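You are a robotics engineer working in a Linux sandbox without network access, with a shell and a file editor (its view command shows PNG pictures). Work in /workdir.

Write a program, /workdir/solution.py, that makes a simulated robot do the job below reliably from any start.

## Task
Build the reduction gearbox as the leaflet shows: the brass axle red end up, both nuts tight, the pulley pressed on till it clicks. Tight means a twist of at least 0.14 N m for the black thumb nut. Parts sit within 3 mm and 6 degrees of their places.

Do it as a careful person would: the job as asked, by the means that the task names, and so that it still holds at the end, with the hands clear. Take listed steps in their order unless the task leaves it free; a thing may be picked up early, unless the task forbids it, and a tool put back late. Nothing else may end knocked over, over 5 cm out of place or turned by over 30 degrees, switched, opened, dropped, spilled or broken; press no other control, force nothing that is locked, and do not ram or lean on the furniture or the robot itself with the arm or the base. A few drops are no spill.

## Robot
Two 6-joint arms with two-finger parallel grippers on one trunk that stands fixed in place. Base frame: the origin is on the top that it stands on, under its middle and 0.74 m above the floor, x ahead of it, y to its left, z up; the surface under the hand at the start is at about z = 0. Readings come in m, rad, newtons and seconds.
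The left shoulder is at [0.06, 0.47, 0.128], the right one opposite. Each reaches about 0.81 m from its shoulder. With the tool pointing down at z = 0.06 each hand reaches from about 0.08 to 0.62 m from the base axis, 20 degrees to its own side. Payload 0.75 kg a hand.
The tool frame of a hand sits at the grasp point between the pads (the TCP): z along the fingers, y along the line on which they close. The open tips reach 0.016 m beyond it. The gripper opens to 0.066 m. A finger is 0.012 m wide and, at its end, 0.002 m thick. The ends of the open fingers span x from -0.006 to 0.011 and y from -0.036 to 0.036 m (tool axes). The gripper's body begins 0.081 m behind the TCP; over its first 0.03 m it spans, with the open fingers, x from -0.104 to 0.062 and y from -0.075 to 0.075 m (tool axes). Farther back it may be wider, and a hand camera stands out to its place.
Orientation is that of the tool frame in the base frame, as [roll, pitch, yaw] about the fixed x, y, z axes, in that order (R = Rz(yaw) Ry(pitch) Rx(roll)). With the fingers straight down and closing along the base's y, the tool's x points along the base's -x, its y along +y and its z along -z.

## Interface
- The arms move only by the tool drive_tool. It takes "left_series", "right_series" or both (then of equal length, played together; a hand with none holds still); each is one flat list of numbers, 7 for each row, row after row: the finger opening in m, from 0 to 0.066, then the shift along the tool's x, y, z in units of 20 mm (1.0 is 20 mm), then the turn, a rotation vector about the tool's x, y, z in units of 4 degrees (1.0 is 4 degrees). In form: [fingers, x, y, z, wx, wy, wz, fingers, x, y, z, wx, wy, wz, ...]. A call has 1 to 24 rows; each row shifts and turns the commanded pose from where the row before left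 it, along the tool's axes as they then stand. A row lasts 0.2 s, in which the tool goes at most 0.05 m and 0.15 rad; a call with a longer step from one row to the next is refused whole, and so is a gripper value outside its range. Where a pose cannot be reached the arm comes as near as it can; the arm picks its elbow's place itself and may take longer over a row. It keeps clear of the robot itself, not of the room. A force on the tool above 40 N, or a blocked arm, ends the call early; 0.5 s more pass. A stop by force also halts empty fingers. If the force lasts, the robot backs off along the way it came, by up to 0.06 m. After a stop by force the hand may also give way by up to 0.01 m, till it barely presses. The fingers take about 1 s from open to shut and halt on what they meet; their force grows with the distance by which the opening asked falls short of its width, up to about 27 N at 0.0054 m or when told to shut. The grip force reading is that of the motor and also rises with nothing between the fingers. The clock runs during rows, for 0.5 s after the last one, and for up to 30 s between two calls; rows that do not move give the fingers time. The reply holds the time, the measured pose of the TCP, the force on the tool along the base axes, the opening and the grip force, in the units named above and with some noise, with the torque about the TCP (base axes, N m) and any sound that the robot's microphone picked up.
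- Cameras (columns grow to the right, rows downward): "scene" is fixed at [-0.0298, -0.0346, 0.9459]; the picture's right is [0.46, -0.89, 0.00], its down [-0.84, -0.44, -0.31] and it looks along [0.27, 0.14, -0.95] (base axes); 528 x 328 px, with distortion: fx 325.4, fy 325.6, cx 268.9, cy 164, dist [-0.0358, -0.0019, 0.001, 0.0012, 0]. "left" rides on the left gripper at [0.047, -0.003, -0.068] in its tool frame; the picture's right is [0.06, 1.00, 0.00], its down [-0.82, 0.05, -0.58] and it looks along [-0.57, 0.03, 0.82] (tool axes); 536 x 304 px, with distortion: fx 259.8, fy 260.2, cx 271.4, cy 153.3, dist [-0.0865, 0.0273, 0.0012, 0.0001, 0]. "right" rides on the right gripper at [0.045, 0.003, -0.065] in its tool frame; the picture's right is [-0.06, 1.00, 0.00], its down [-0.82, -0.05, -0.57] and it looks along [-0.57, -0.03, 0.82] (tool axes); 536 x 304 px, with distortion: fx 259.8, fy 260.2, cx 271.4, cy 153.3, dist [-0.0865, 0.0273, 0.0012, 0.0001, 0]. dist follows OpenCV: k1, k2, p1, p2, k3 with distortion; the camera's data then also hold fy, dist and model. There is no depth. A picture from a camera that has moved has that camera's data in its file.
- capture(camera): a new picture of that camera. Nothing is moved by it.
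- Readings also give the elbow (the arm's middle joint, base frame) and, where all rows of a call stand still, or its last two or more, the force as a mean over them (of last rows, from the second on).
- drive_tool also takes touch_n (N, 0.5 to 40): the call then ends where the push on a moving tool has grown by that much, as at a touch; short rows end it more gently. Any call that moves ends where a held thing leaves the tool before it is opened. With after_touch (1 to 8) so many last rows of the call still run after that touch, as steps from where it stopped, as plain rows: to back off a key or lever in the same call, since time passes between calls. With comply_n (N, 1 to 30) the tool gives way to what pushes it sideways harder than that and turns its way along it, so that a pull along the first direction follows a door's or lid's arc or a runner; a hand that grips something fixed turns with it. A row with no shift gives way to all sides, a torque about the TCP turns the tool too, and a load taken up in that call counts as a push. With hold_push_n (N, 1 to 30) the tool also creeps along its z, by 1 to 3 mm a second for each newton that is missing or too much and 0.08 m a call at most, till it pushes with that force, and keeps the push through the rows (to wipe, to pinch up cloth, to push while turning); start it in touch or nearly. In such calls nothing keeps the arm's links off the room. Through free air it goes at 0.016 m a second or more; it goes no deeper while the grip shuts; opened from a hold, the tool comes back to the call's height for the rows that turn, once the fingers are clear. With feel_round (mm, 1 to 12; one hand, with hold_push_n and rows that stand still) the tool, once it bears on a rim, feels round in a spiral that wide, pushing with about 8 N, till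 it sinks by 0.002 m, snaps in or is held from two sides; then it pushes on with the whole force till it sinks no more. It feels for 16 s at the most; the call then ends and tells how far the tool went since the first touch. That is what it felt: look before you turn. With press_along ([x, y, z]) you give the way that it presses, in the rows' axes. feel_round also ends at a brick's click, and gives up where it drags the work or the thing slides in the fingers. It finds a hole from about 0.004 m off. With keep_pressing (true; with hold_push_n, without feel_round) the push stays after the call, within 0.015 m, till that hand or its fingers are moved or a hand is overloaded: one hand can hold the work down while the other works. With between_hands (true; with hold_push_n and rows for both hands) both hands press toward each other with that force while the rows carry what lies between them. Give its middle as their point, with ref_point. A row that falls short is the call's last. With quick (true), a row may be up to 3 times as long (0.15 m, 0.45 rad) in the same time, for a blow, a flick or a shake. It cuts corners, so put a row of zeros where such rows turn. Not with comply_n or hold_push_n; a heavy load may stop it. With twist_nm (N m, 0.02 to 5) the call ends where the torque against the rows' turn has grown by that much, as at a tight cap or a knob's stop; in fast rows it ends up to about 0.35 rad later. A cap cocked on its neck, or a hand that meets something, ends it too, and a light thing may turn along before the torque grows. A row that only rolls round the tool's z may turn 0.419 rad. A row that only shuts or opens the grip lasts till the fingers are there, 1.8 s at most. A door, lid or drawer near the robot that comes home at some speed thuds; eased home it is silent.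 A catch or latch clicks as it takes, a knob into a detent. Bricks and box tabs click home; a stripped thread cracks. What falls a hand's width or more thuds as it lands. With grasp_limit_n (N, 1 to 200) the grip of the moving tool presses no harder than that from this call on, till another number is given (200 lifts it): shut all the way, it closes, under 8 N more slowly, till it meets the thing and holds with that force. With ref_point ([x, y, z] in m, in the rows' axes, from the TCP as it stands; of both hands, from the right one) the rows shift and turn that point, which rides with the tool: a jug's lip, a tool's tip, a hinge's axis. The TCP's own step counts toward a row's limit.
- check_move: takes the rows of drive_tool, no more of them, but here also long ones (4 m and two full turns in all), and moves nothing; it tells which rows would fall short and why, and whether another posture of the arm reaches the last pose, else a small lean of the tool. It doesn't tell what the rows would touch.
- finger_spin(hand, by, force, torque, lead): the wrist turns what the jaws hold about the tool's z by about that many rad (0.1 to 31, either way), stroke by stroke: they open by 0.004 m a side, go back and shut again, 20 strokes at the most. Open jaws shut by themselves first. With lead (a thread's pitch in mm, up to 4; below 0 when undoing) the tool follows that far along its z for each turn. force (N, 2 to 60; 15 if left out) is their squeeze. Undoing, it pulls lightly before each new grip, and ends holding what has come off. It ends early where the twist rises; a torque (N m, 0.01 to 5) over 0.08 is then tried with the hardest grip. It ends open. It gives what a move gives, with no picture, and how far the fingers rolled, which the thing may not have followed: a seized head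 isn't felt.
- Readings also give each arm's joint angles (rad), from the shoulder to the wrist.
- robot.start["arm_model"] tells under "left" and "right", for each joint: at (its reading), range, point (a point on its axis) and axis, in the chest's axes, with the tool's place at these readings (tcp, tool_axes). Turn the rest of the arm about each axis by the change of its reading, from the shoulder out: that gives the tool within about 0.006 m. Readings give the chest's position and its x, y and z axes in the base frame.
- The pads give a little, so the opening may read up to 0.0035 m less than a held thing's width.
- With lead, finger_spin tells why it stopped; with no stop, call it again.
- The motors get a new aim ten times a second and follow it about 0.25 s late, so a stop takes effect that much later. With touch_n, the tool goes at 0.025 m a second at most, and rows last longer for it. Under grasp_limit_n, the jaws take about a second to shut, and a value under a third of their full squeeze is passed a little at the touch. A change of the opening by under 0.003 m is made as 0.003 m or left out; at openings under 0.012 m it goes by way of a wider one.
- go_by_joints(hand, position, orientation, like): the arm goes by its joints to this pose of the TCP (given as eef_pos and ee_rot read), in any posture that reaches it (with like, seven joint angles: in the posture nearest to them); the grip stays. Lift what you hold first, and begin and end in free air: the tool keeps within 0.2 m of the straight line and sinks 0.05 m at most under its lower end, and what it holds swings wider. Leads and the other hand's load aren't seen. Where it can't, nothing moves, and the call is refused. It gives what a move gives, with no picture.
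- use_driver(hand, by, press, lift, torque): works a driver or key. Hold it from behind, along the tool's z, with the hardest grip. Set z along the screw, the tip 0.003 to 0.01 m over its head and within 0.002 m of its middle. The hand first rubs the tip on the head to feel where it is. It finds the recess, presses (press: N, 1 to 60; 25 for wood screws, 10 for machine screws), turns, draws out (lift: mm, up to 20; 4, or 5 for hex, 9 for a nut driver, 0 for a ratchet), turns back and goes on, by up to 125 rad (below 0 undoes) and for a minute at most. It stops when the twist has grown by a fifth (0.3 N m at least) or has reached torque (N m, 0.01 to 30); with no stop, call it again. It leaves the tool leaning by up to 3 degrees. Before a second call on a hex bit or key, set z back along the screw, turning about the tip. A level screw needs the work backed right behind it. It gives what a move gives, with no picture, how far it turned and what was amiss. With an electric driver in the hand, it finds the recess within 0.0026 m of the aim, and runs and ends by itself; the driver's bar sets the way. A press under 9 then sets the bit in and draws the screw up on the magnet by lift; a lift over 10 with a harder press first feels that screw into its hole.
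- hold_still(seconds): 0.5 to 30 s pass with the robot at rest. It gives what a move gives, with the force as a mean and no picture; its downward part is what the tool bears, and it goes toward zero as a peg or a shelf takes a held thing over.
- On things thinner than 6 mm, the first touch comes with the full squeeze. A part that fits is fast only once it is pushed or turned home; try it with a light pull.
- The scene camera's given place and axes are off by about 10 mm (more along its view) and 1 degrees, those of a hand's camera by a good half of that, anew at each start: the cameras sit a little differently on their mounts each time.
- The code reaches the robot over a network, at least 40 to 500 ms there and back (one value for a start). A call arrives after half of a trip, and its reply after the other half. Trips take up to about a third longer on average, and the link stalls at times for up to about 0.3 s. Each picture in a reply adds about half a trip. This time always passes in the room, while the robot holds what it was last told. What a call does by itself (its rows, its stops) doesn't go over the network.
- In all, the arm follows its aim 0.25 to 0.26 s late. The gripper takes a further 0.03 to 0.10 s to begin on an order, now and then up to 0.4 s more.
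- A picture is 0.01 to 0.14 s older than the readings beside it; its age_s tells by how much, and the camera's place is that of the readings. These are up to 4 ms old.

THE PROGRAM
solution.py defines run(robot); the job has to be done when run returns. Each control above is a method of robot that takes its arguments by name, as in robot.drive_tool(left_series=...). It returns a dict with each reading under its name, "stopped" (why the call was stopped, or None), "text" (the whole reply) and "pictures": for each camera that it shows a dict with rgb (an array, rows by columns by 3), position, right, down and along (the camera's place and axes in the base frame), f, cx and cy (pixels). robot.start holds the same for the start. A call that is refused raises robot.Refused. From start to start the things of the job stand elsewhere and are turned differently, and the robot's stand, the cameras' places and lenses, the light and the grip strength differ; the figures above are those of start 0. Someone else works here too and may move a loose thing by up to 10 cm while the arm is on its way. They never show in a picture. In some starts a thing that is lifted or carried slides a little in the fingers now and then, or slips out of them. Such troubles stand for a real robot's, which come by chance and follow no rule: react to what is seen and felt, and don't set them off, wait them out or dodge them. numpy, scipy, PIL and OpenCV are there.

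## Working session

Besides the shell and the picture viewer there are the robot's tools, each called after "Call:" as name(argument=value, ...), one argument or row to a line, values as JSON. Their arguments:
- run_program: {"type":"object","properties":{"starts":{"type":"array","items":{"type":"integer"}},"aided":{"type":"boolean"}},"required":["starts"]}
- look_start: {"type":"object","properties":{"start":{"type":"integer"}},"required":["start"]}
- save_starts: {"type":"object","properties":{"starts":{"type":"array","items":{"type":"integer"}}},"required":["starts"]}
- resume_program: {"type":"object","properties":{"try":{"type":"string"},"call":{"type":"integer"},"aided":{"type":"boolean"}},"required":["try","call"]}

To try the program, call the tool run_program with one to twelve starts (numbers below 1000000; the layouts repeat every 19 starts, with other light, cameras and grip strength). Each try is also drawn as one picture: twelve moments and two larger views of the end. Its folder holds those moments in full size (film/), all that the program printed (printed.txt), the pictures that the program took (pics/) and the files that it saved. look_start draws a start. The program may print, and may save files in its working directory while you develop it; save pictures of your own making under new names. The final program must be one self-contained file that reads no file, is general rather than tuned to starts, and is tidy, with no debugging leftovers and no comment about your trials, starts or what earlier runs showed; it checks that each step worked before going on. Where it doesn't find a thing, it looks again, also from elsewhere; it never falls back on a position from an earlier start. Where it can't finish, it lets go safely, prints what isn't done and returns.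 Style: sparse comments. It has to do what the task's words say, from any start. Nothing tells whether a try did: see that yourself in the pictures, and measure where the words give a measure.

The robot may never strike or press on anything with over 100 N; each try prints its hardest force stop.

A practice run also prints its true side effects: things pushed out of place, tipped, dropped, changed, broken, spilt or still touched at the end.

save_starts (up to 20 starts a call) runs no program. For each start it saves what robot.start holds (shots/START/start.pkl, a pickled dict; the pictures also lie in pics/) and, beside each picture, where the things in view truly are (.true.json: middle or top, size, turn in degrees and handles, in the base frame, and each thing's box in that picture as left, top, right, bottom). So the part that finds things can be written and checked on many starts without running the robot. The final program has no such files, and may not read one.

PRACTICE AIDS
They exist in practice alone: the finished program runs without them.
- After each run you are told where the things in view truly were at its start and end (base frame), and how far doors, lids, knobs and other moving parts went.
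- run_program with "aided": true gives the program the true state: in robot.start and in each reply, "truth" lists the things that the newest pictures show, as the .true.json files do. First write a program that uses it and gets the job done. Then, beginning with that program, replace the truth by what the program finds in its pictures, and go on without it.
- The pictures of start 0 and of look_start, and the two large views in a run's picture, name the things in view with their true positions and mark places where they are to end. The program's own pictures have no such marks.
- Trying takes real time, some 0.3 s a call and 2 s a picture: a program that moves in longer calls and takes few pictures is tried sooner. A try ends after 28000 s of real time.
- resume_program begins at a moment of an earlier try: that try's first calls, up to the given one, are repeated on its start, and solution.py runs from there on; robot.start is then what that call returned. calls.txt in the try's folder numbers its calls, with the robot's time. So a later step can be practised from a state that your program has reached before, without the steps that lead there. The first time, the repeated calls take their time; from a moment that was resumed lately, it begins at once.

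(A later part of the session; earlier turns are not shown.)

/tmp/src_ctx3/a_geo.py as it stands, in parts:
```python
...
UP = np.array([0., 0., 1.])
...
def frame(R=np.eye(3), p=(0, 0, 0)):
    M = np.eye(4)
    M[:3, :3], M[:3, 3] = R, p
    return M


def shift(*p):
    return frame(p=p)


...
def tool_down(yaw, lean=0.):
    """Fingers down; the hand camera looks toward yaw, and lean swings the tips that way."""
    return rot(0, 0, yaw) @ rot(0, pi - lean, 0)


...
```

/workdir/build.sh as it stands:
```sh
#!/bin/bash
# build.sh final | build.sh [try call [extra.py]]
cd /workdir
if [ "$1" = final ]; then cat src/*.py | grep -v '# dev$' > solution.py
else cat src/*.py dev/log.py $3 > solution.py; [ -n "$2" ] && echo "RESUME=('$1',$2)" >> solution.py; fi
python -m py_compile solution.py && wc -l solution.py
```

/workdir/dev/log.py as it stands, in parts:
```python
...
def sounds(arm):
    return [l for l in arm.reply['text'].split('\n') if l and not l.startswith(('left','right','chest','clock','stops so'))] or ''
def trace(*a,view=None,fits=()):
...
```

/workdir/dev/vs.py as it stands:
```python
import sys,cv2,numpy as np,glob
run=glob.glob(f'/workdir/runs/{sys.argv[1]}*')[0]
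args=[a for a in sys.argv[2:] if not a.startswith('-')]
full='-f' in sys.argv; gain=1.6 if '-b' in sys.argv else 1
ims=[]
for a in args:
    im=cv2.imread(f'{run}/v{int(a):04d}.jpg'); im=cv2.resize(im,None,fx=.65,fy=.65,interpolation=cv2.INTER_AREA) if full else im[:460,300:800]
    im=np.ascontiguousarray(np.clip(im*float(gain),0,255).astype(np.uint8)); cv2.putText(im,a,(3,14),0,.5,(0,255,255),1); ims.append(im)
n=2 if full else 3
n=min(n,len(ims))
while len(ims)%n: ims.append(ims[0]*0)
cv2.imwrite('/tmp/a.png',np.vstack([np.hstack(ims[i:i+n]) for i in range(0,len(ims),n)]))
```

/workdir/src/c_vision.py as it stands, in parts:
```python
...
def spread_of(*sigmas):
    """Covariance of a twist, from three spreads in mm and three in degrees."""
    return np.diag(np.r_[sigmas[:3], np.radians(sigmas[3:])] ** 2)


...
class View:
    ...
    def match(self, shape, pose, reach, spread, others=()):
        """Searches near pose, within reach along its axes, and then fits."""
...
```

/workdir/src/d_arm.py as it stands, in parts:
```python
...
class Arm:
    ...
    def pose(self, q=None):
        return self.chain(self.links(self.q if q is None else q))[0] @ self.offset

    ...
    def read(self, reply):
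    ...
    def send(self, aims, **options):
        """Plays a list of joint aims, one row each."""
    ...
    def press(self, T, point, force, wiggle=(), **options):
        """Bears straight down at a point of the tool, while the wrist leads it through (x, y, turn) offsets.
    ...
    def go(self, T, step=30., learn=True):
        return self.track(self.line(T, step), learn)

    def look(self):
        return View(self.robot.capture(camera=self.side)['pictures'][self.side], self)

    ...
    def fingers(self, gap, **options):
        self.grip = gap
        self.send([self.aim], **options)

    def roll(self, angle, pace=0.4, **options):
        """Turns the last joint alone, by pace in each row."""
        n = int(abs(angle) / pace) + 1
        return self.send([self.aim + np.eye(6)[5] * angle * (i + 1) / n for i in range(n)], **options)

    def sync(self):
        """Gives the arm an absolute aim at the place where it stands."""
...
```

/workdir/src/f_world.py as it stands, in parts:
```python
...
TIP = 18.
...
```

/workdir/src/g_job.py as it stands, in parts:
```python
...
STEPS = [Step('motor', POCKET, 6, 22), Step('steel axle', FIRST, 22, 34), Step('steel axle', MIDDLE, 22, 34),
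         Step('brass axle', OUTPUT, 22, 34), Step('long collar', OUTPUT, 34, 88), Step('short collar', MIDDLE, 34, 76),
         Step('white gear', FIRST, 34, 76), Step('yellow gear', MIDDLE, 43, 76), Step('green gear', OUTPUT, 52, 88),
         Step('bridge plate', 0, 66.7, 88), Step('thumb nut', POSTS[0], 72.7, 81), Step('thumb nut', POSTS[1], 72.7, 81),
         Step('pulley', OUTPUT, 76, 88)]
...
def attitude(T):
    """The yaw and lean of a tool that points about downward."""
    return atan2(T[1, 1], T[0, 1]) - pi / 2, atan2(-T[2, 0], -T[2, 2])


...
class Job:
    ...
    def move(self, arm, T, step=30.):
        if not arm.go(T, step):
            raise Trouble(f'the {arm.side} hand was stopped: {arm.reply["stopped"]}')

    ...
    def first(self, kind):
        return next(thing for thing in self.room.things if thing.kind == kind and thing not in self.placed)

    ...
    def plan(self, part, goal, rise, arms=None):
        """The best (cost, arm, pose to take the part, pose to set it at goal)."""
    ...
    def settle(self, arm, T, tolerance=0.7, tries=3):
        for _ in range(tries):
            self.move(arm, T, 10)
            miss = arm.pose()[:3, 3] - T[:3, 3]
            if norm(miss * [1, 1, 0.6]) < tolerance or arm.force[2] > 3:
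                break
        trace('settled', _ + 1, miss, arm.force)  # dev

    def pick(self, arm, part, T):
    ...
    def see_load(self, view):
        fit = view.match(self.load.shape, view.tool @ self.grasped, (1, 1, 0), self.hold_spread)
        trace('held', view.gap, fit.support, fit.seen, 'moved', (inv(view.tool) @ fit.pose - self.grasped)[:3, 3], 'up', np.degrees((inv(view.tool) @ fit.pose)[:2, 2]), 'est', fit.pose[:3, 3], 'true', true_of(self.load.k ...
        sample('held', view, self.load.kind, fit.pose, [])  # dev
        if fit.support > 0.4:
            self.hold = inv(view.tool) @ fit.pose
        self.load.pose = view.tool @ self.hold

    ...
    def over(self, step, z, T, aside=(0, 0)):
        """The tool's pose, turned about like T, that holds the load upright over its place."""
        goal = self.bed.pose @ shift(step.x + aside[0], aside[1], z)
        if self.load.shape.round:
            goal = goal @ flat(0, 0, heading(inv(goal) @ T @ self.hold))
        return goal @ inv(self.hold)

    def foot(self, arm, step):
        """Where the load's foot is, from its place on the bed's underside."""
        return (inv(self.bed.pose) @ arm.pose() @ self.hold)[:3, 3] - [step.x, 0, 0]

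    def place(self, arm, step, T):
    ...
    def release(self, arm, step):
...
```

Call:
resume_program(
  try="019_start6",
  call=503,
  aided=true,
)

```text
start 6: the program ran to its end; ended at 832 s after 57 calls; force stops 0; side effects: gb nut is still touched; picture: runs/022_start6/film.png
truly, at the start (base frame, m): gearbox bed middle [0.16, 0.133, 0.041], turned 117.0 degrees; pinion motor middle [0.283, -0.013, 0.018], turned -123.0 degrees; long collar middle [0.305, 0.04, 0.009], turned -62.0 degrees; white nylon gear middle [0.331, 0.097, 0.008], turned 73.0 degrees; yellow nylon gear middle [0.401, 0.218, 0.008], turned 174.0 degrees; green nylon gear middle [0.444, 0.393, 0.007], turned -30.0 degrees; bridge plate middle [0.415, 0.05, 0.015], turned -90.0 degrees; black thumb nut middle [0.27, 0.097, 0.006], turned 92.0 degrees; black thumb nut middle [0.23, -0.023, 0.006], turned 108.0 degrees; output pulley middle [0.47, 0.101, 0.007], turned 11.0 degrees; drive wheel middle [0.365, -0.41, 0.03], turned 90.0 degrees; robot chassis middle [0.31, -0.56, 0.042], turned -90.0 degrees; brass thumb nut middle [0.41, -0.34, 0.008], turned -90.0 degrees; tall spacer middle [0.345, -0.335, 0.014], turned -90.0 degrees; yellow drive motor middle [0.245, -0.415, 0.011], turned -90.0 degrees; brass thumb nut middle [0.41, -0.284, 0.008], turned -90.0 degrees
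truly, at the end (base frame, m): gearbox bed middle [0.159, 0.132, 0.041], turned 118.0 degrees; pinion motor middle [0.185, 0.084, 0.024], turned -77.0 degrees; white nylon gear middle [0.171, 0.11, 0.042], turned 43.0 degrees; yellow nylon gear middle [0.155, 0.139, 0.051], turned 114.0 degrees; green nylon gear middle [0.139, 0.169, 0.059], turned -15.0 degrees; bridge plate middle [0.159, 0.132, 0.07], turned 119.0 degrees; black thumb nut middle [0.198, 0.058, 0.079], turned 66.0 degrees; black thumb nut middle [0.23, -0.023, 0.006], turned 108.0 degrees; output pulley middle [0.47, 0.101, 0.007], turned 11.0 degrees; robot chassis middle [0.31, -0.56, 0.042], turned -90.0 degrees; yellow drive motor middle [0.245, -0.415, 0.011], turned -90.0 degrees; drive wheel middle [0.365, -0.41, 0.03], turned 90.0 degrees; tall spacer middle [0.345, -0.335, 0.014], turned -90.0 degrees; long battery cell middle [0.273, -0.315, 0.012], turned -90.0 degrees; long battery cell middle [0.227, -0.315, 0.012], turned -90.0 degrees; brass thumb nut middle [0.41, -0.34, 0.008], turned -90.0 degrees
543] open 812.70 [ 0.4 -1.7 75.6] [ 0.3 -1.5 -0.3] [5. 1. 4.] q6 2.90 aim 2.89 31.50 0.00 
[544] back 816.60 [ 0.6 -1.1 75.9] [-0.2  1.  -0.7] [-1. -1. -6.] q6 -2.88 aim -2.91 31.50 0.20 
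[545] bed 0.71 0.15 [-0.1 -0.5  0.9 -0.3 -0.2 -0.5] at [156.  131.6   1. ] true [159, 132] foot 0 tilt 0
[545] nut 0.81 in tool [ 0.7 -0.8 22.5] on bed [-83.5  -0.6  72.7] [('gearbox', [0.159, 0.132, 0.041], 118.0), ('black t', [0.199, 0.058, 0.079], 84.0), ('black t', [0.23, -0.023, 0.006], 108.0)]
[546] shut 818.70 [ 0.6 -2.5 75.3] [ 0.2 -0.  -0.2] [ 3.  2. -2.] q6 -2.89 aim -2.91 21.30 7.40 
[547] rolled 37.9 820.00 [ 0.9 -2.8 75.4] [-0.1  1.2 -0.5] [-8. -6. -9.] q6 -2.67 aim -2.67 21.30 7.60 ['stopped in row 3 (left hand): the torque grew by the amount asked; the commanded pose is now the measured one']
[548] open 821.10 [ 0.4 -2.7 75.4] [-0.1 -0.3 -0.2] [ 5.  2. -7.] q6 -2.68 aim -2.67 31.40 0.00 
[549] back 823.00 [ 2.  -1.  75.5] [ 1.2 -0.7 -0.1] [2. 0. 2.] q6 -0.51 aim -0.49 31.40 0.10 
[550] bed 0.74 0.04 [ 0.5 -0.4  0.5  0.   0.  -0.1] at [156.1 132.3   1.5] true [159, 132] foot 0 tilt 0
[550] nut 0.75 in tool [-1.4 -0.5 22.4] on bed [-84.2  -0.5  72.4] [('gearbox', [0.159, 0.132, 0.041], 118.0), ('black t', [0.199, 0.058, 0.079], 73.0), ('black t', [0.23, -0.023, 0.006], 108.0)]
[551] shut hard 824.50 [ 1.8  0.1 75.3] [-0.1  0.1 -0.1] [-18.   5.  -6.] q6 -0.50 aim -0.49 20.50 25.30 
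[552] twist 825.30 [ 1.8  0.1 75.2] [-0.7 -0.3 -0.2] [-12.  -3.  18.] q6 -0.47 aim -0.45 20.50 25.30 
[553] twist 826.30 [ 1.9  0.1 75.2] [-1.2  1.2 -0.4] [-11.   5.  23.] q6 -0.43 aim -0.41 20.50 24.80 
[554] twist 827.40 [ 1.5 -0.1 75.2] [-1.  -1.8  0.3] [-6. -2.  4.] q6 -0.38 aim -0.37 20.50 24.80 
[555] twist 828.30 [ 1.7 -0.  75.2] [-0.6  0.4  0.6] [ 6. -5. 20.] q6 -0.35 aim -0.33 20.30 24.70 
[556] twist 829.20 [ 1.9 -0.1 75.2] [-0.6  0.1  0.1] [-7.  1. 20.] q6 -0.31 aim -0.29 20.70 24.60 
[557] twist 830.10 [ 1.7 -0.2 75.2] [-0.8  1.6  0.9] [-7.  2. 19.] q6 -0.27 aim -0.25 20.50 24.70 
[558] twist 831.00 [ 1.8 -0.3 75.2] [-0.8  1.4  0.1] [-6. -5. 25.] q6 -0.23 aim -0.21 20.50 25.00 
[559] twist 831.90 [ 2.  -0.4 75.3] [-0.6  1.4 -0.1] [-6.  1. 29.] q6 -0.19 aim -0.17 20.50 25.10 
[560] bed 0.72 0.04 [ 0.1  0.1 -0.1  0.  -0.   0.2] at [156.  132.3   1.4] true [159, 132] foot 0 tilt 0
[560] nut 0.75 in tool [-1.5 -0.1 22.5] on bed [-84.3  -0.1  72.4] [('gearbox', [0.159, 0.132, 0.041], 118.0), ('black t', [0.198, 0.058, 0.079], 66.0), ('black t', [0.23, -0.023, 0.006], 108.0)]
```

```bash
cd /workdir && cut -c1-230 runs/022_start6/printed.txt | head -60; python dev/vs.py 022 507 513 545 560 -f -b
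```

```text
[503] start 720.40 [-0.3 -1.4 78.5] [-0.5  0.8  4.8] [13.  3. -1.] q6 -0.18 aim -0.19 21.10 25.10 
[504] rolled 3.1 723.80 [ 0.1 -2.8 77.4] [-1.   3.2  6.4] [12. -4.  8.] q6 2.89 aim 2.90 21.10 25.10 
[505] open 724.90 [-2.8 -2.1 76.5] [ 0.1 -1.   1.8] [3. 3. 2.] q6 2.90 aim 2.90 31.00 0.00 
[506] back 728.60 [-1.9 -2.4 76.5] [-0.3 -0.1  0.9] [-4. -2. -5.] q6 -2.88 aim -2.90 31.00 0.10 
[507] bed 0.66 0.15 [-0.9  0.9  1.   0.1 -0.2  0.5] at [156.3 131.8   2.2] true [159, 132] foot 0 tilt 0
[507] nut 0.76 in tool [-0.9  0.1 17.3] on bed [-83.1  -1.1  78.3] [('gearbox', [0.159, 0.132, 0.041], 118.0), ('black t', [0.199, 0.058, 0.085], -103.0), ('black t', [0.23, -0.023, 0.006], 108.0)]
[510] settled 3 [-0.6  1.  -0.5] [-0.9  0.6 -0.4]
[510] centred 732.90 [ 1.9 -1.2 79.6] [-0.9  0.6 -0.4] [-5. -1.  5.] q6 -2.87 aim -2.87 31.00 0.00 
[511] shut 734.40 [ 1.3 -3.2 79.7] [-0.3  0.7 -0.3] [-1. -2. -5.] q6 -2.87 aim -2.87 21.30 7.00 
[512] rolled 8.8 740.10 [ 1.  -2.8 79.2] [ 0.5 -1.   0.6] [-5. -4. -1.] q6 2.89 aim 2.89 21.30 7.40 
[513] open 741.20 [ 1.1 -2.7 79.2] [ 0.2 -1.1 -1.2] [-3.  0.  5.] q6 2.90 aim 2.89 31.20 0.00 
[514] back 744.90 [ 0.7 -2.5 79.6] [ 0.3 -1.3 -0.2] [ 2.  0. -3.] q6 -2.88 aim -2.90 31.20 0.00 
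[515] bed 0.69 0.13 [ 0.4  1.5 -1.8  0.3 -0.1  1.1] at [154.8 131.4   0.4] true [159, 132] foot 0 tilt 0
[515] nut 0.79 in tool [ 0.7 -0.3 22.2] on bed [-83.5  -0.4  79.2] [('gearbox', [0.159, 0.132, 0.041], 118.0), ('black t', [0.199, 0.058, 0.084], -67.0), ('black t', [0.23, -0.023, 0.006], 108.0)]
[516] settled 1 [1.1 0.1 0.3] [-0.2 -1.5 -0.4]
[516] centred 746.50 [-0.2 -1.7 81.4] [-0.2 -1.5 -0.4] [ 2. -2.  4.] q6 -2.88 aim -2.89 31.20 0.10 
[517] shut 748.20 [-1.  -1.7 81.5] [ 0.3 -1.  -0.1] [5. 1. 2.] q6 -2.88 aim -2.89 21.10 7.10 
[518] rolled 14.6 754.40 [-0.4 -2.3 80.7] [ 0.  -1.1 -0.3] [4. 0. 7.] q6 2.90 aim 2.90 21.10 6.40 
[519] open 755.50 [-0.4 -2.3 80.7] [ 0.2 -1.  -0.4] [ 0. -3.  0.] q6 2.90 aim 2.90 31.20 0.20 
[520] back 759.20 [ 0.6 -2.1 81.2] [-0.2  1.2 -0.5] [-5.  1. -3.] q6 -2.88 aim -2.91 31.20 0.20 
[521] bed 0.75 0.14 [-0.  -0.1 -0.3  0.3  0.1 -0.1] at [154.9 131.5   0.1] true [159, 132] foot 0 tilt 0
[521] nut 0.78 in tool [ 0.1 -0.1 23.7] on bed [-83.1  -0.2  77.5] [('gearbox', [0.159, 0.132, 0.041], 118.0), ('black t', [0.199, 0.058, 0.083], -38.0), ('black t', [0.23, -0.023, 0.006], 108.0)]
[522] settled 1 [ 1.  -0.5  0.3] [ 0.5 -1.1 -0.2]
[522] centred 760.90 [-0.3 -1.1 80.7] [ 0.5 -1.1 -0.2] [-5. -4.  0.] q6 -2.89 aim -2.89 31.20 0.10 
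[523] shut 762.40 [-0.6 -1.4 80.7] [ 0.1 -1.2  0.2] [ 2.  3. -1.] q6 -2.88 aim -2.89 21.50 6.60 
[524] rolled 20.4 768.10 [-0.2 -1.8 80.3] [ 1.5 -1.3 -0.2] [ 3. -1.  5.] q6 2.89 aim 2.89 21.50 7.30 
[525] open 769.30 [-0.1 -1.8 80.2] [ 0.4 -1.4 -0.5] [1. 2. 1.] q6 2.90 aim 2.89 31.50 0.20 
[526] back 773.00 [ 0.3 -1.  80.4] [ 0.4  1.4 -1. ] [-6.  0. -3.] q6 -2.88 aim -2.90 31.50 0.00 
[527] bed 0.75 0.14 [-0.2 -0.2  0.1  0.1  0.3 -0.2] at [155.2 131.4   0.2] true [159, 132] foot 0 tilt 0
[527] nut 0.82 in tool [ 0.  -0.7 23.6] on bed [-83.4  -0.2  76. ] [('gearbox', [0.159, 0.132, 0.041], 118.0), ('black t', [0.199, 0.058, 0.082], -8.0), ('black t', [0.23, -0.023, 0.006], 108.0)]
[528] shut 775.20 [-0.5 -1.5 80. ] [ 0.4 -1.1  0.3] [7. 4. 1.] q6 -2.89 aim -2.90 21.30 7.40 
[529] rolled 26.2 780.90 [ 0.1 -1.8 79.2] [ 0.6  0.5 -0.5] [-4.  2.  9.] q6 2.88 aim 2.89 21.30 6.70 
[530] open 782.00 [ 0.1 -1.8 79.3] [ 0.   0.1 -0.8] [-1. -2.  2.] q6 2.89 aim 2.89 31.20 0.00 
[531] back 785.70 [ 0.6 -1.5 79.6] [ 0.5  1.9 -1.1] [-3. -2. -2.] q6 -2.88 aim -2.90 31.20 0.00 
[532] bed 0.77 0.14 [ 0.1 -0.1 -0.2 -0.1  0.1 -0.1] at [155.2 131.5  -0. ] true [159, 132] foot 0 tilt 0
[532] nut 0.79 in tool [ 0.9 -0.5 23.8] on bed [-83.7  -0.2  75.5] [('gearbox', [0.159, 0.132, 0.041], 118.0), ('black t', [0.199, 0.058, 0.081], 22.0), ('black t', [0.23, -0.023, 0.006], 108.0)]
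[533] settled 1 [ 0.7 -0.4  1. ] [-0.2 -1.  -0.3]
[533] centred 787.40 [-0.7 -0.8 79.1] [-0.2 -1.  -0.3] [-4.  0.  2.] q6 -2.87 aim -2.88 31.20 0.00 
[534] shut 788.90 [-0.7 -1.7 78.9] [ 0.5 -1.5  0.2] [ 3. -1. -2.] q6 -2.87 aim -2.88 21.10 6.20 
[535] rolled 31.9 794.20 [-0.3 -1.8 78.2] [ 1.2 -2.2  0.8] [3. 1. 4.] q6 2.89 aim 2.89 21.10 6.60 
[536] open 795.30 [-0.7 -1.7 78.1] [ 0.9 -1.4  0.3] [0. 2. 4.] q6 2.89 aim 2.89 31.20 0.00 
[537] back 799.00 [ 0.3 -1.4 78.3] [ 0.3 -0.3 -0.1] [ 0. -3. -2.] q6 -2.88 aim -2.90 31.20 0.10 
[538] bed 0.75 0.14 [-0.2 -0.2  0.1  0.   0.1 -0.1] at [155.5 131.5   0.1] true [159, 132] foot 0 tilt 0
[538] nut 0.80 in tool [ 0.6 -0.6 23.5] on bed [-83.8  -0.3  73.9] [('gearbox', [0.159, 0.132, 0.041], 118.0), ('black t', [0.199, 0.058, 0.08], 52.0), ('black t', [0.23, -0.023, 0.006], 108.0)]
[539] settled 1 [-0.6  0.2 -0.7] [-0.4 -0.1 -0.5]
[539] centred 800.70 [ 0.6 -0.1 76.1] [-0.4 -0.1 -0.5] [-3. -2.  1.] q6 -2.88 aim -2.89 31.20 0.10 
[540] shut 802.40 [-0.2 -1.6 76.3] [ 0.5 -1.  -0.2] [-12.  -7.   4.] q6 -2.88 aim -2.89 21.50 7.00 
[542] rolled 37.7 811.60 [ 0.3 -1.7 75.6] [ 0.9 -1.2 -0.3] [-1.  1.  9.] q6 2.89 aim 2.89 21.50 7.40 
[543] open 812.70 [ 0.4 -1.7 75.6] [ 0.3 -1.5 -0.3] [5. 1. 4.] q6 2.90 aim 2.89 31.50 0.00 
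[544] back 816.60 [ 0.6 -1.1 75.9] [-0.2  1.  -0.7] [-1. -1. -6.] q6 -2.88 aim -2.91 31.50 0.20 
[545] bed 0.71 0.15 [-0.1 -0.5  0.9 -0.3 -0.2 -0.5] at [156.  131.6   1. ] true [159, 132] foot 0 tilt 0
[545] nut 0.81 in tool [ 0.7 -0.8 22.5] on bed [-83.5  -0.6  72.7] [('gearbox', [0.159, 0.132, 0.041], 118.0), ('black t', [0.199, 0.058, 0.079], 84.0), ('black t', [0.23, -0.023, 0.006], 108.0)]
[546] shut 818.70 [ 0.6 -2.5 75.3] [ 0.2 -0.  -0.2] [ 3.  2. -2.] q6 -2.89 aim -2.91 21.30 7.40 
[547] rolled 37.9 820.00 [ 0.9 -2.8 75.4] [-0.1  1.2 -0.5] [-8. -6. -9.] q6 -2.67 aim -2.67 21.30 7.60 ['stopped in row 3 (left hand): the torque grew by the amount asked; the commanded pose is now the measured one']
[548] open 821.10 [ 0.4 -2.7 75.4] [-0.1 -0.3 -0.2] [ 5.  2. -7.] q6 -2.68 aim -2.67 31.40 0.00 
[549] back 823.00 [ 2.  -1.  75.5] [ 1.2 -0.7 -0.1] [2. 0. 2.] q6 -0.51 aim -0.49 31.40 0.10 
[550] bed 0.74 0.04 [ 0.5 -0.4  0.5  0.   0.  -0.1] at [156.1 132.3   1.5] true [159, 132] foot 0 tilt 0
[550] nut 0.75 in tool [-1.4 -0.5 22.4] on bed [-84.2  -0.5  72.4] [('gearbox', [0.159, 0.132, 0.041], 118.0), ('black t', [0.199, 0.058, 0.079], 73.0), ('black t', [0.23, -0.023, 0.006], 108.0)]
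[551] shut hard 824.50 [ 1.8  0.1 75.3] [-0.1  0.1 -0.1] [-18.   5.  -6.] q6 -0.50 aim -0.49 20.50 25.30 
[552] twist 825.30 [ 1.8  0.1 75.2] [-0.7 -0.3 -0.2] [-12.  -3.  18.] q6 -0.47 aim -0.45 20.50 25.30 [ WARN:0@0.025] global loadsave.cpp:275 findDecoder imread_('/workdir/runs/022_start6/v0513.jpg'): can't open/read file: check file path/integrity
Traceback (most recent call last):
  File "/workdir/dev/vs.py", line 7, in <module>
    im=cv2.imread(f'{run}/v{int(a):04d}.jpg'); im=cv2.resize(im,None,fx=.65,fy=.65,interpolation=cv2.INTER_AREA) if full else im[:460,300:800]
                                                  ~~~~~~~~~~^^^^^^^^^^^^^^^^^^^^^^^^^^^^^^^^^^^^^^^^^^^^^^^^^^^^
cv2.error: OpenCV(4.12.0) /io/opencv/modules/imgproc/src/resize.cpp:4208: error: (-215:Assertion failed) !ssize.empty() in function 'resize'
```

```bash
cd /workdir && cat > /tmp/x1.py <<'E'
def main(job):
    k=job.ck; arm,step,T=k['arm'],k['step'],k['T']
    def st(tag):
        trace(tag, arm.reply['clock'], job.foot(arm,step), arm.force, np.array(arm.reply[arm.side+'_moment'])*100, 'q6 %.2f aim %.2f'%(arm.q[5],arm.aim[5]), arm.gap, arm.reply[arm.side+'_grip_force'], sounds(arm))
    def tru(): 
        arm.look(); trace('  true',[ (t['name'][:7],t['centre'],t['yaw'],t['tilt']) for t in job.robot.last_truth if t['name'] in('gearbox bed','black thumb nut','output pulley')])
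    def peck(aside,force=4):
        for _ in range(3):
            job.move(arm, job.over(step, step.mouth + 3, T, aside), 4)
            if norm(job.foot(arm, step)[:2] - aside) < 0.6: break
        arm.go(job.over(step, step.mouth, T, aside), 4, learn=False); st(f'touch {aside}')
        arm.press(job.over(step, step.mouth-1.5, T, aside), job.hold[:3,3], force); st('   press')
    def spiral(aside,r,force=4):
        t=np.arange(1,21)/20
        w=np.c_[r*t*np.cos(t*5*pi),r*t*np.sin(t*5*pi),0*t]
        arm.press(job.over(step, step.mouth-1.5, T, aside), job.hold[:3,3], force, list(w)+[np.zeros(3)]); st(f'   spiral {r}')
    for aside in ((3.5,0),(0,0),(0,2.5),(-2.5,0),(0,-2.5)):
        peck(np.array(aside,float)); 
        if aside!=(3.5,0): spiral(np.array(aside,float),4)
        tru()
    peck(np.zeros(2)); spiral(np.zeros(2),3); tru()
    nut=job.load
    turned=0
    for i in range(9):
        a=arm.q[5]
        ok=arm.roll(2.9-arm.q[5], 0.4 if turned<30 else 0.2, twist_nm=0.08); turned+=arm.q[5]-a; st('rolled %.1f'%turned)
        arm.fingers(31)
        if not ok and turned>25: break
        arm.roll(-2.9-arm.q[5])
        nut.pose=job.bed.pose@shift(step.x,0,79-turned/2/pi)
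        if i<2:
            view=arm.look();nut.pose=view.match(nut.shape, nut.pose, (3,3,0), spread_of(2,2,1,.5,.5,5)).pose; xy=nut.pose[:3,3]*[1,1,0]
        G=frame(tool_down(attitude(arm.pose())[0]),xy+UP*(79-turned/2/pi+3.5+TIP))
        if norm(G[:3,3]-arm.pose()[:3,3])>1.5: job.settle(arm,G,1.5)
        arm.fingers(0,grasp_limit_n=8)
    arm.roll(-2-arm.q[5]);st('back');tru()
    arm.fingers(0,grasp_limit_n=200); st('shut hard')
    for i in range(8):
        arm.roll(0.15,0.05); arm.send([arm.aim]*3); st('twist'); tru()
    arm.fingers(31); tru()
    T=arm.pose()
    job.release(arm,step)
    step=STEPS[-1]
    job.placed.append(job.first('thumb nut'))
    goal, rise = job.bed.pose @ shift(step.x, 0, step.low), step.mouth - step.low + 45
    part = job.first(step.kind)
    cost, arm, take, T = job.plan(part, goal, rise)
    trace('plan',cost,arm.side,attitude(T))
    job.pick(arm, part, take)
    job.finish=lambda *a: None
    job.place(arm,step,T)
    del job.finish
    peck(np.array([3.5,0])); tru()
    peck(np.zeros(2)); tru()
    spiral(np.zeros(2),3); tru()
    for force in (4,4,4,8,8,12,16,20,24,28,28):
        z=job.foot(arm,step)[2]
        arm.press(job.over(step,z-1,T),job.hold[:3,3],force); st(f'press {force}')
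        if 'click' in arm.reply['text']: break
    job.see_load(arm.look()); tru()
    job.release(arm,step); tru()
E
./build.sh 019_start6 503 /tmp/x1.py
```

```text
1431 solution.py
```

Call:
resume_program(
  try="019_start6",
  call=503,
  aided=true,
)

```text
start 6: the program crashed; ended at 967 s after 146 calls; force stops 0; side effects: gb pulley is still touched; picture: runs/023_start6/film.png
truly, at the start (base frame, m): gearbox bed middle [0.16, 0.133, 0.041], turned 117.0 degrees; pinion motor middle [0.283, -0.013, 0.018], turned -123.0 degrees; long collar middle [0.305, 0.04, 0.009], turned -62.0 degrees; white nylon gear middle [0.331, 0.097, 0.008], turned 73.0 degrees; yellow nylon gear middle [0.401, 0.218, 0.008], turned 174.0 degrees; green nylon gear middle [0.444, 0.393, 0.007], turned -30.0 degrees; bridge plate middle [0.415, 0.05, 0.015], turned -90.0 degrees; black thumb nut middle [0.27, 0.097, 0.006], turned 92.0 degrees; black thumb nut middle [0.23, -0.023, 0.006], turned 108.0 degrees; output pulley middle [0.47, 0.101, 0.007], turned 11.0 degrees; drive wheel middle [0.365, -0.41, 0.03], turned 90.0 degrees; robot chassis middle [0.31, -0.56, 0.042], turned -90.0 degrees; brass thumb nut middle [0.41, -0.34, 0.008], turned -90.0 degrees; tall spacer middle [0.345, -0.335, 0.014], turned -90.0 degrees; yellow drive motor middle [0.245, -0.415, 0.011], turned -90.0 degrees; brass thumb nut middle [0.41, -0.284, 0.008], turned -90.0 degrees
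truly, at the end (base frame, m): gearbox bed middle [0.157, 0.132, 0.041], turned 118.0 degrees; pinion motor middle [0.183, 0.083, 0.024], turned -78.0 degrees; short steel axle middle [0.169, 0.11, 0.049], turned -161.0 degrees; short steel axle middle [0.154, 0.138, 0.049], turned -98.0 degrees; white nylon gear middle [0.169, 0.109, 0.042], turned 42.0 degrees; yellow nylon gear middle [0.153, 0.138, 0.051], turned 114.0 degrees; green nylon gear middle [0.137, 0.169, 0.059], turned -16.0 degrees; bridge plate middle [0.157, 0.132, 0.07], turned 117.0 degrees; black thumb nut middle [0.196, 0.057, 0.079], turned 36.0 degrees; black thumb nut middle [0.23, -0.023, 0.006], turned 108.0 degrees; output pulley middle [0.138, 0.167, 0.101], turned 131.0 degrees; robot chassis middle [0.31, -0.56, 0.042], turned -90.0 degrees; yellow drive motor middle [0.245, -0.415, 0.011], turned -90.0 degrees; drive wheel middle [0.365, -0.41, 0.03], turned 90.0 degrees; tall spacer middle [0.345, -0.335, 0.014], turned -90.0 degrees; long battery cell middle [0.273, -0.315, 0.012], turned -90.0 degrees
ck t', [0.196, 0.057, 0.079], 36.0, 0), ('black t', [0.23, -0.023, 0.006], 108.0, 0), ('output ', [0.47, 0.101, 0.007], 11.0, 0)]
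[625] bed 0.73 0.06 [-0.1  2.3 -0.1  0.2  0.   0.3] at [154.7 131.9   1.1] true [157, 132] foot 0 tilt 0
[625] truth [196, 57] foot 73 tilt 0
[625] plan 1.47 left (-1.0471975511965976, -0.13962634015954645)
[628] sees pulley 0.96 1.00 [-0.8 -0.3 -0.7  0.  -0.  -1.2] in tool [  1.   -3.  142.9]
[632] settled 3 [-1.6 -1.7  3.3] [ 1.3 -1.2 -0.6]
[633] sees pulley 0.90 1.00 [ 0.1 -0.2 -0.1 -0.   0.  -0.1] in tool [ 0.1 -2.9 46.1]
[634] settled 1 [-1.7  0.6 -0.8] [ 0.2 -1.1 -1.1]
[635] sees pulley 0.86 1.00 [ 0.1  0.1 -0.1  0.1  0.3 -0.1] in tool [ 3.2 -0.5 25.3]
[638] settled 3 [ 1.1 -0.5  0.3] [ 2.7 -2.9 -1.3]
[639] sees pulley 0.84 1.00 [-0.2 -0.2 -0.1 -0.1  0.3  0.1] in tool [ 0.7 -1.6 21. ]
[640] shut 32.70 25.60 [ 1.7 -1.3 -0.1]
[642] held 32.70 0.88 0.76 moved [ 0.6 -0.1  0.3] up [10.1  0.3] est [467.4  98.4  43.9] true [471, 99] foot 44 tilt 1
[645] held 32.70 0.85 0.73 moved [ 0.7 -0.1  0.5] up [8.5 0. ] est [135.2 166.5 136.1] true [137, 166] foot 136 tilt 2
[645] bed 0.86 0.12 [-1.8 -0.4 -0.3  0.  -0.  -0.1] at [155.9 130.5  -0.3] true [157, 132] foot 0 tilt 0
[647] held 32.70 0.88 0.73 moved [ 0.7 -0.   0.4] up [ 8.7 -0.1] est [136.5 165.3  99.8] true [139, 165] foot 100 tilt 1
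[647] bed 0.89 0.10 [ 0.4  0.8  0.1  0.1 -0.1  0. ] at [155.  130.5  -0.2] true [157, 132] foot 0 tilt 0
[649] held 32.70 0.90 0.71 moved [0.5 0.1 0.5] up [ 9.1 -0.3] est [135.8 167.1  92.5] true [138, 167] foot 93 tilt 1
[649] bed 0.94 0.10 [-0.2  0.1  0.2  0.   0.1  0. ] at [155.  130.3   0.1] true [157, 132] foot 0 tilt 0
Traceback (most recent call last):
  File "solution.py", line 1364, in run
    try: main(job)
         ~~~~^^^^^
  File "solution.py", line 1420, in main
    job.place(arm,step,T)
    ~~~~~~~~~^^^^^^^^^^^^
  File "solution.py", line 1166, in place
    checkpoint(self, 'over', arm=arm, step=step, T=T)  # dev
    ~~~~~~~~~~^^^^^^^^^^^^^^^^^^^^^^^^^^^^^^^^^^^^^^^
  File "solution.py", line 1354, in checkpoint
    with open(f'ck_{_LOG[0].n:04d}_{tag}.pkl','wb') as f: _P(f).dump(job)
                                                          ~~~~~~~~~~^^^^^
AttributeError: Can't get local object 'main.<locals>.<lambda>'
```

```bash
cd /workdir && cut -c1-200 runs/023_start6/printed.txt | sed "s/('black t', \[0.23, -0.023, 0.006\], 108.0, 0)//" | head -130
```

```text
[507] touch [3.5 0. ] 726.30 [ 4.1  1.  81.9] [ 0.3 -0.1 -0.1] [ 2.  2. -2.] q6 -0.18 aim -0.19 21.10 25.10 
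[508]    press 727.80 [ 3.5  1.  80. ] [-0.1 -0.6  8.2] [ 0. -2.  2.] q6 -0.18 aim -0.19 21.10 24.70 
[509]   true [('gearbox', [0.159, 0.132, 0.041], 118.0, 0), ('black t', [0.195, 0.06, 0.087], 73.0, 0), , ('output ', [0.47, 0.101, 0.007], 11.0, 0)]
[513] touch [0. 0.] 733.50 [-0.4 -0.8 81.5] [ 0.3 -0.2  0.2] [2. 1. 3.] q6 -0.18 aim -0.19 21.10 24.80 
[514]    press 735.00 [-0.4 -1.2 78.4] [ 0.2 -0.3  8.5] [ 9. 11.  0.] q6 -0.18 aim -0.19 21.10 25.10 
[516]    spiral 4 741.40 [-0.4 -1.2 78.2] [0.2 0.8 5.4] [-1.  1. -3.] q6 -0.18 aim -0.19 20.90 24.80 
[517]   true [('gearbox', [0.159, 0.132, 0.041], 118.0, 0), ('black t', [0.199, 0.058, 0.085], 73.0, 0), , ('output ', [0.47, 0.101, 0.007], 11.0, 0)]
[521] touch [0.  2.5] 747.20 [ 1.1  3.1 81.1] [-0.1  0.2 -0.4] [0. 1. 7.] q6 -0.18 aim -0.19 20.90 24.90 
[522]    press 748.70 [ 0.7  2.9 79.9] [ 0.1 -0.8  8.6] [ 9. -3.  8.] q6 -0.18 aim -0.19 20.90 24.40 
[524]    spiral 4 755.20 [ 1.1  2.1 80. ] [-0.6  0.3  9.1] [ 3. -3. -2.] q6 -0.18 aim -0.19 20.90 24.60 
[525]   true [('gearbox', [0.159, 0.132, 0.041], 118.0, 0), ('black t', [0.195, 0.057, 0.087], 72.0, 0), , ('output ', [0.47, 0.101, 0.007], 11.0, 0)]
[529] touch [-2.5  0. ] 761.10 [-3.7  0.7 80.4] [ 0.2 -2.7  0.6] [ 6. -3.  0.] q6 -0.17 aim -0.18 20.90 24.70 
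[530]    press 762.60 [-3.1  0.8 79.9] [ 0.1 -1.  10. ] [12.  2.  1.] q6 -0.18 aim -0.18 20.90 24.50 
[532]    spiral 4 769.00 [-0.7 -1.4 76.8] [-0.4  1.1  8.1] [ 7. 15.  3.] q6 -0.18 aim -0.18 20.70 24.70 
[533]   true [('gearbox', [0.159, 0.132, 0.041], 118.0, 0), ('black t', [0.199, 0.058, 0.085], 45.0, 0), , ('output ', [0.47, 0.101, 0.007], 11.0, 0)]
[537] touch [ 0.  -2.5] 775.20 [ 0.3 -4.  78.5] [  1.8  -3.8 -10.5] [-4. 10. -7.] q6 -0.17 aim -0.18 20.70 24.60 
[538]    press 776.70 [-0.3 -3.9 77. ] [ 1.8 -2.1 -2. ] [-15.   4.  -3.] q6 -0.17 aim -0.18 20.70 25.20 
[540]    spiral 4 783.10 [-0.2 -3.9 76.9] [ 2.  -3.5  4.2] [ 2. -3.  0.] q6 -0.17 aim -0.18 20.70 25.00 
[541]   true [('gearbox', [0.16, 0.133, 0.041], 119.0, 0), ('black t', [0.201, 0.06, 0.085], 45.0, 0), , ('output ', [0.47, 0.101, 0.007], 11.0, 0)]
[545] touch [0. 0.] 789.40 [ 0.9  1.1 80.6] [  0.9  -0.2 -11.6] [2. 1. 7.] q6 -0.18 aim -0.18 20.70 25.20 
[546]    press 790.90 [-0.6  1.1 77.2] [ 1.  -1.8 -0.8] [-5.  8. -3.] q6 -0.17 aim -0.18 20.70 25.20 
[548]    spiral 3 797.30 [-0.6  1.2 77.3] [ 1.7 -3.3  3.7] [ 6. 10. -5.] q6 -0.17 aim -0.18 20.70 24.80 
[549]   true [('gearbox', [0.157, 0.131, 0.041], 118.0, 0), ('black t', [0.196, 0.057, 0.085], 44.0, 0), , ('output ', [0.47, 0.101, 0.007], 11.0, 0)]
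[550] rolled 3.1 800.80 [ 0.9 -0.2 76.9] [-1.1  2.1 -0.3] [ 6. -7.  3.] q6 2.88 aim 2.89 20.70 24.80 
[556] settled 3 [-0.4  0.   1.1] [ 0.3 -0.6 -0.2]
[558] rolled 8.8 815.50 [-1.  -0.3 80.3] [ 1.3 -3.3 -0.9] [-5. -4.  4.] q6 2.88 aim 2.89 21.50 7.20 
[562] settled 1 [-0.4  0.   0.9] [-0.3  0.2 -1.2]
[564] rolled 14.6 829.00 [-1.  -0.4 79.2] [ 1.  -2.8 -1.9] [ 0. -3. 11.] q6 2.88 aim 2.89 21.30 6.60 
[569] settled 3 [-1.8  0.2 -0.3] [-0.6 -0.2  0.2]
[571] rolled 20.3 844.50 [ 0.1 -0.4 76.7] [ 0.7 -1.3 -0.2] [-9. -4.  4.] q6 2.89 aim 2.90 21.30 6.90 
[575] rolled 26.1 856.30 [-0.5 -0.2 77.6] [ 1.3 -0.7 -1.4] [-5.  4.  5.] q6 2.88 aim 2.90 21.30 6.50 
[578] settled 1 [ 0.6 -1.4 -0.4] [ 0.8 -2.7  0. ]
[580] rolled 31.9 869.00 [-1.7 -0.4 74.6] [ 2.  -2.8 -0.2] [-1. -3.  6.] q6 2.89 aim 2.89 21.50 6.60 
[585] rolled 37.7 886.30 [-0.6 -0.  75. ] [ 0.9 -0.9  0.8] [0. 0. 9.] q6 2.88 aim 2.89 21.30 6.90 
[589] settled 2 [-0.4  0.7 -0.2] [ 0.7  1.6 -1.4]
[591] rolled 38.0 896.70 [ 0.4 -1.  74. ] [-0.3  0.1  0.8] [-4. -6. -9.] q6 -2.55 aim -2.55 21.30 7.10 ['stopped in row 3 (left hand): the torque grew by the amount asked; the commanded pose is now th
[593] back 899.10 [ 1.  -0.4 74. ] [0.2 0.7 0.5] [ 5. -2.  8.] q6 -2.01 aim -1.99 31.20 0.00 
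[594]   true [('gearbox', [0.157, 0.132, 0.041], 118.0, 0), ('black t', [0.196, 0.057, 0.079], 48.0, 0), , ('output ', [0.47, 0.101, 0.007], 11.0, 0)]
[595] shut hard 900.40 [-0.7 -0.1 74. ] [ 0.2 -0.9  0.7] [-2. -6.  5.] q6 -2.01 aim -1.99 20.90 24.60 
[597] twist 903.00 [-0.7 -0.6 74. ] [ 1.  -1.9  0.1] [-9. -8. 14.] q6 -1.87 aim -1.84 20.70 25.10 
[598]   true [('gearbox', [0.157, 0.132, 0.041], 118.0, 0), ('black t', [0.196, 0.057, 0.079], 44.0, 0), , ('output ', [0.47, 0.101, 0.007], 11.0, 0)]
[600] twist 905.90 [-0.7 -1.4 74. ] [ 0.8 -0.6 -0. ] [-13.  -3.  15.] q6 -1.71 aim -1.69 20.70 25.00 
[601]   true [('gearbox', [0.157, 0.132, 0.041], 118.0, 0), ('black t', [0.196, 0.057, 0.079], 43.0, 0), , ('output ', [0.47, 0.101, 0.007], 11.0, 0)]
[603] twist 908.80 [-1.1 -1.9 74.1] [ 0.8 -1.6  0.2] [ 9.  3. 17.] q6 -1.57 aim -1.54 20.50 25.10 
[604]   true [('gearbox', [0.157, 0.132, 0.041], 118.0, 0), ('black t', [0.196, 0.057, 0.079], 38.0, 0), , ('output ', [0.47, 0.101, 0.007], 11.0, 0)]
[606] twist 911.70 [-1.7 -2.7 74. ] [ 2.1 -3.7  0.5] [ 9.  4. 14.] q6 -1.42 aim -1.39 20.50 25.40 
[607]   true [('gearbox', [0.157, 0.132, 0.041], 118.0, 0), ('black t', [0.196, 0.057, 0.079], 38.0, 0), , ('output ', [0.47, 0.101, 0.007], 11.0, 0)]
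[609] twist 914.60 [-2.  -2.4 74. ] [ 1.3 -2.9  0.1] [-7.  3. 18.] q6 -1.27 aim -1.24 20.70 25.20 
[610]   true [('gearbox', [0.157, 0.132, 0.041], 118.0, 0), ('black t', [0.196, 0.057, 0.079], 38.0, 0), , ('output ', [0.47, 0.101, 0.007], 11.0, 0)]
[612] twist 917.50 [-2.3 -1.7 74.4] [ 2.  -4.7  0.1] [-7.  6. 24.] q6 -1.12 aim -1.09 20.90 25.00 
[613]   true [('gearbox', [0.157, 0.132, 0.041], 118.0, 0), ('black t', [0.196, 0.057, 0.079], 36.0, 0), , ('output ', [0.47, 0.101, 0.007], 11.0, 0)]
[615] twist 920.50 [-1.6 -0.4 74.4] [ 1.  -3.2 -0.1] [ 2.  1. 14.] q6 -0.97 aim -0.94 20.90 24.80 
[616]   true [('gearbox', [0.157, 0.132, 0.041], 118.0, 0), ('black t', [0.196, 0.057, 0.079], 36.0, 0), , ('output ', [0.47, 0.101, 0.007], 11.0, 0)]
[618] twist 923.40 [-0.9  0.6 74.4] [ 0.3 -2.3  0.1] [-14.  -1.  15.] q6 -0.82 aim -0.79 20.70 25.00 
[619]   true [('gearbox', [0.157, 0.132, 0.041], 118.0, 0), ('black t', [0.196, 0.057, 0.079], 36.0, 0), , ('output ', [0.47, 0.101, 0.007], 11.0, 0)]
[621]   true [('gearbox', [0.157, 0.132, 0.041], 118.0, 0), ('black t', [0.196, 0.057, 0.079], 36.0, 0), , ('output ', [0.47, 0.101, 0.007], 11.0, 0)]
[625] bed 0.73 0.06 [-0.1  2.3 -0.1  0.2  0.   0.3] at [154.7 131.9   1.1] true [157, 132] foot 0 tilt 0
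[625] truth [196, 57] foot 73 tilt 0
[625] plan 1.47 left (-1.0471975511965976, -0.13962634015954645)
[628] sees pulley 0.96 1.00 [-0.8 -0.3 -0.7  0.  -0.  -1.2] in tool [  1.   -3.  142.9]
[632] settled 3 [-1.6 -1.7  3.3] [ 1.3 -1.2 -0.6]
[633] sees pulley 0.90 1.00 [ 0.1 -0.2 -0.1 -0.   0.  -0.1] in tool [ 0.1 -2.9 46.1]
[634] settled 1 [-1.7  0.6 -0.8] [ 0.2 -1.1 -1.1]
[635] sees pulley 0.86 1.00 [ 0.1  0.1 -0.1  0.1  0.3 -0.1] in tool [ 3.2 -0.5 25.3]
[638] settled 3 [ 1.1 -0.5  0.3] [ 2.7 -2.9 -1.3]
[639] sees pulley 0.84 1.00 [-0.2 -0.2 -0.1 -0.1  0.3  0.1] in tool [ 0.7 -1.6 21. ]
[640] shut 32.70 25.60 [ 1.7 -1.3 -0.1]
[642] held 32.70 0.88 0.76 moved [ 0.6 -0.1  0.3] up [10.1  0.3] est [467.4  98.4  43.9] true [471, 99] foot 44 tilt 1
[645] held 32.70 0.85 0.73 moved [ 0.7 -0.1  0.5] up [8.5 0. ] est [135.2 166.5 136.1] true [137, 166] foot 136 tilt 2
[645] bed 0.86 0.12 [-1.8 -0.4 -0.3  0.  -0.  -0.1] at [155.9 130.5  -0.3] true [157, 132] foot 0 tilt 0
[647] held 32.70 0.88 0.73 moved [ 0.7 -0.   0.4] up [ 8.7 -0.1] est [136.5 165.3  99.8] true [139, 165] foot 100 tilt 1
[647] bed 0.89 0.10 [ 0.4  0.8  0.1  0.1 -0.1  0. ] at [155.  130.5  -0.2] true [157, 132] foot 0 tilt 0
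[649] held 32.70 0.90 0.71 moved [0.5 0.1 0.5] up [ 9.1 -0.3] est [135.8 167.1  92.5] true [138, 167] foot 93 tilt 1
[649] bed 0.94 0.10 [-0.2  0.1  0.2  0.   0.1  0. ] at [155.  130.3   0.1] true [157, 132] foot 0 tilt 0
Traceback (most recent call last):
  File "solution.py", line 1364, in run
    try: main(job)
         ~~~~^^^^^
  File "solution.py", line 1420, in main
    job.place(arm,step,T)
    ~~~~~~~~~^^^^^^^^^^^^
  File "solution.py", line 1166, in place
    checkpoint(self, 'over', arm=arm, step=step, T=T)  # dev
    ~~~~~~~~~~^^^^^^^^^^^^^^^^^^^^^^^^^^^^^^^^^^^^^^^
  File "solution.py", line 1354, in checkpoint
    with open(f'ck_{_LOG[0].n:04d}_{tag}.pkl','wb') as f: _P(f).dump(job)
                                                          ~~~~~~~~~~^^^^^
AttributeError: Can't get local object 'main.<locals>.<lambda>'
```

```bash
cd /workdir && cat > /tmp/x1.py <<'E'
def main(job):
    k=job.ck; arm,step,T=k['arm'],k['step'],k['T']
    def st(tag):
        trace(tag, arm.reply['clock'], job.foot(arm,step), arm.force, np.array(arm.reply[arm.side+'_moment'])*100, 'q6 %.2f aim %.2f'%(arm.q[5],arm.aim[5]), arm.gap, arm.reply[arm.side+'_grip_force'], sounds(arm))
    def tru(): 
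        arm.look(); trace('  true',[ (t['name'][:7],t['centre'],t['yaw'],t['tilt']) for t in job.robot.last_truth if t['name'] in('gearbox bed','black thumb nut','output pulley') and t['centre'][2]>0.03])
    def peck(aside,force=4):
        for _ in range(3):
            job.move(arm, job.over(step, step.mouth + 3, T, aside), 4)
            if norm(job.foot(arm, step)[:2] - aside) < 0.6: break
        arm.go(job.over(step, step.mouth, T, aside), 4, learn=False); st(f'touch {aside}')
        arm.press(job.over(step, step.mouth-1.5, T, aside), job.hold[:3,3], force); st('   press')
    def spiral(aside,r,force=4):
        t=np.arange(1,21)/20
        w=np.c_[r*t*np.cos(t*5*pi),r*t*np.sin(t*5*pi),0*t]
        arm.press(job.over(step, step.mouth-1.5, T, aside), job.hold[:3,3], force, list(w)+[np.zeros(3)]); st(f'   spiral {r}')
    nut=job.load
    turned=0
    tru()
    for i in range(9):
        a=arm.q[5]
        ok=arm.roll(2.9-arm.q[5], 0.4, twist_nm=0.08); turned+=arm.q[5]-a; st('rolled %.1f'%turned)
        if i==0:
            arm.go(shift(0,0,3)@arm.pose(),4,learn=False); st('pull')
            arm.go(shift(0,0,-1)@arm.pose(),4,learn=False); st('unpull')
        arm.fingers(31)
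        if not ok and turned>25: break
        arm.roll(-2.9-arm.q[5])
        nut.pose=job.bed.pose@shift(step.x,0,79-turned/2/pi)
        if i<2:
            view=arm.look();nut.pose=view.match(nut.shape, nut.pose, (3,3,0), spread_of(2,2,1,.5,.5,5)).pose; xy=nut.pose[:3,3]*[1,1,0]
        G=frame(tool_down(attitude(arm.pose())[0]),xy+UP*(79-turned/2/pi+3+TIP))
        if norm(G[:3,3]-arm.pose()[:3,3])>1.5: job.settle(arm,G,1.5)
        arm.fingers(0,grasp_limit_n=8)
    arm.roll(-2.8-arm.q[5]);st('back');tru()
    for tw,pace in ((.1,.02),(.14,.02),(.17,.02),(.2,.02),(.24,.02),(.2,.06),(.24,.06),(.24,.2),(.3,.2)):
        arm.fingers(0,grasp_limit_n=200)
        a=arm.q[5];arm.roll(max(.45,pace*5),pace,twist_nm=tw); st(f'twist {tw} {pace} turned {arm.q[5]-a:.2f}'); tru()
        arm.fingers(31); arm.roll(-2.8-arm.q[5])
    for tq in (.2,.25,.35):
        r=job.robot.finger_spin(hand=arm.side,by=1.0,force=60,torque=tq); arm.read(r); arm.aim=arm.q.copy(); st(f'spin {tq}'); tru()
    job.release(arm,step)
    arm.sync()
    step=STEPS[-1]
    job.placed.append(job.first('thumb nut'))
    goal, rise = job.bed.pose @ shift(step.x, 0, step.low), step.mouth - step.low + 45
    part = job.first(step.kind)
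    cost, arm, take, T = job.plan(part, goal, rise)
    job.pick(arm, part, take)
    Job.finish=lambda *a: None
    job.place(arm,step,T)
    peck(np.array([3.5,0])); tru()
    peck(np.zeros(2)); tru()
    if job.foot(arm,step)[2]>86: spiral(np.zeros(2),3); tru()
    for force in (4,4,4,8,8,12,16,20,24,28,28):
        z=job.foot(arm,step)[2]
        arm.press(job.over(step,z-1,T),job.hold[:3,3],force); st(f'press {force}')
        if 'click' in arm.reply['text']: break
    job.see_load(arm.look()); tru()
    job.release(arm,step); tru()
E
./build.sh 019_start6 503 /tmp/x1.py
```

```text
1430 solution.py
```

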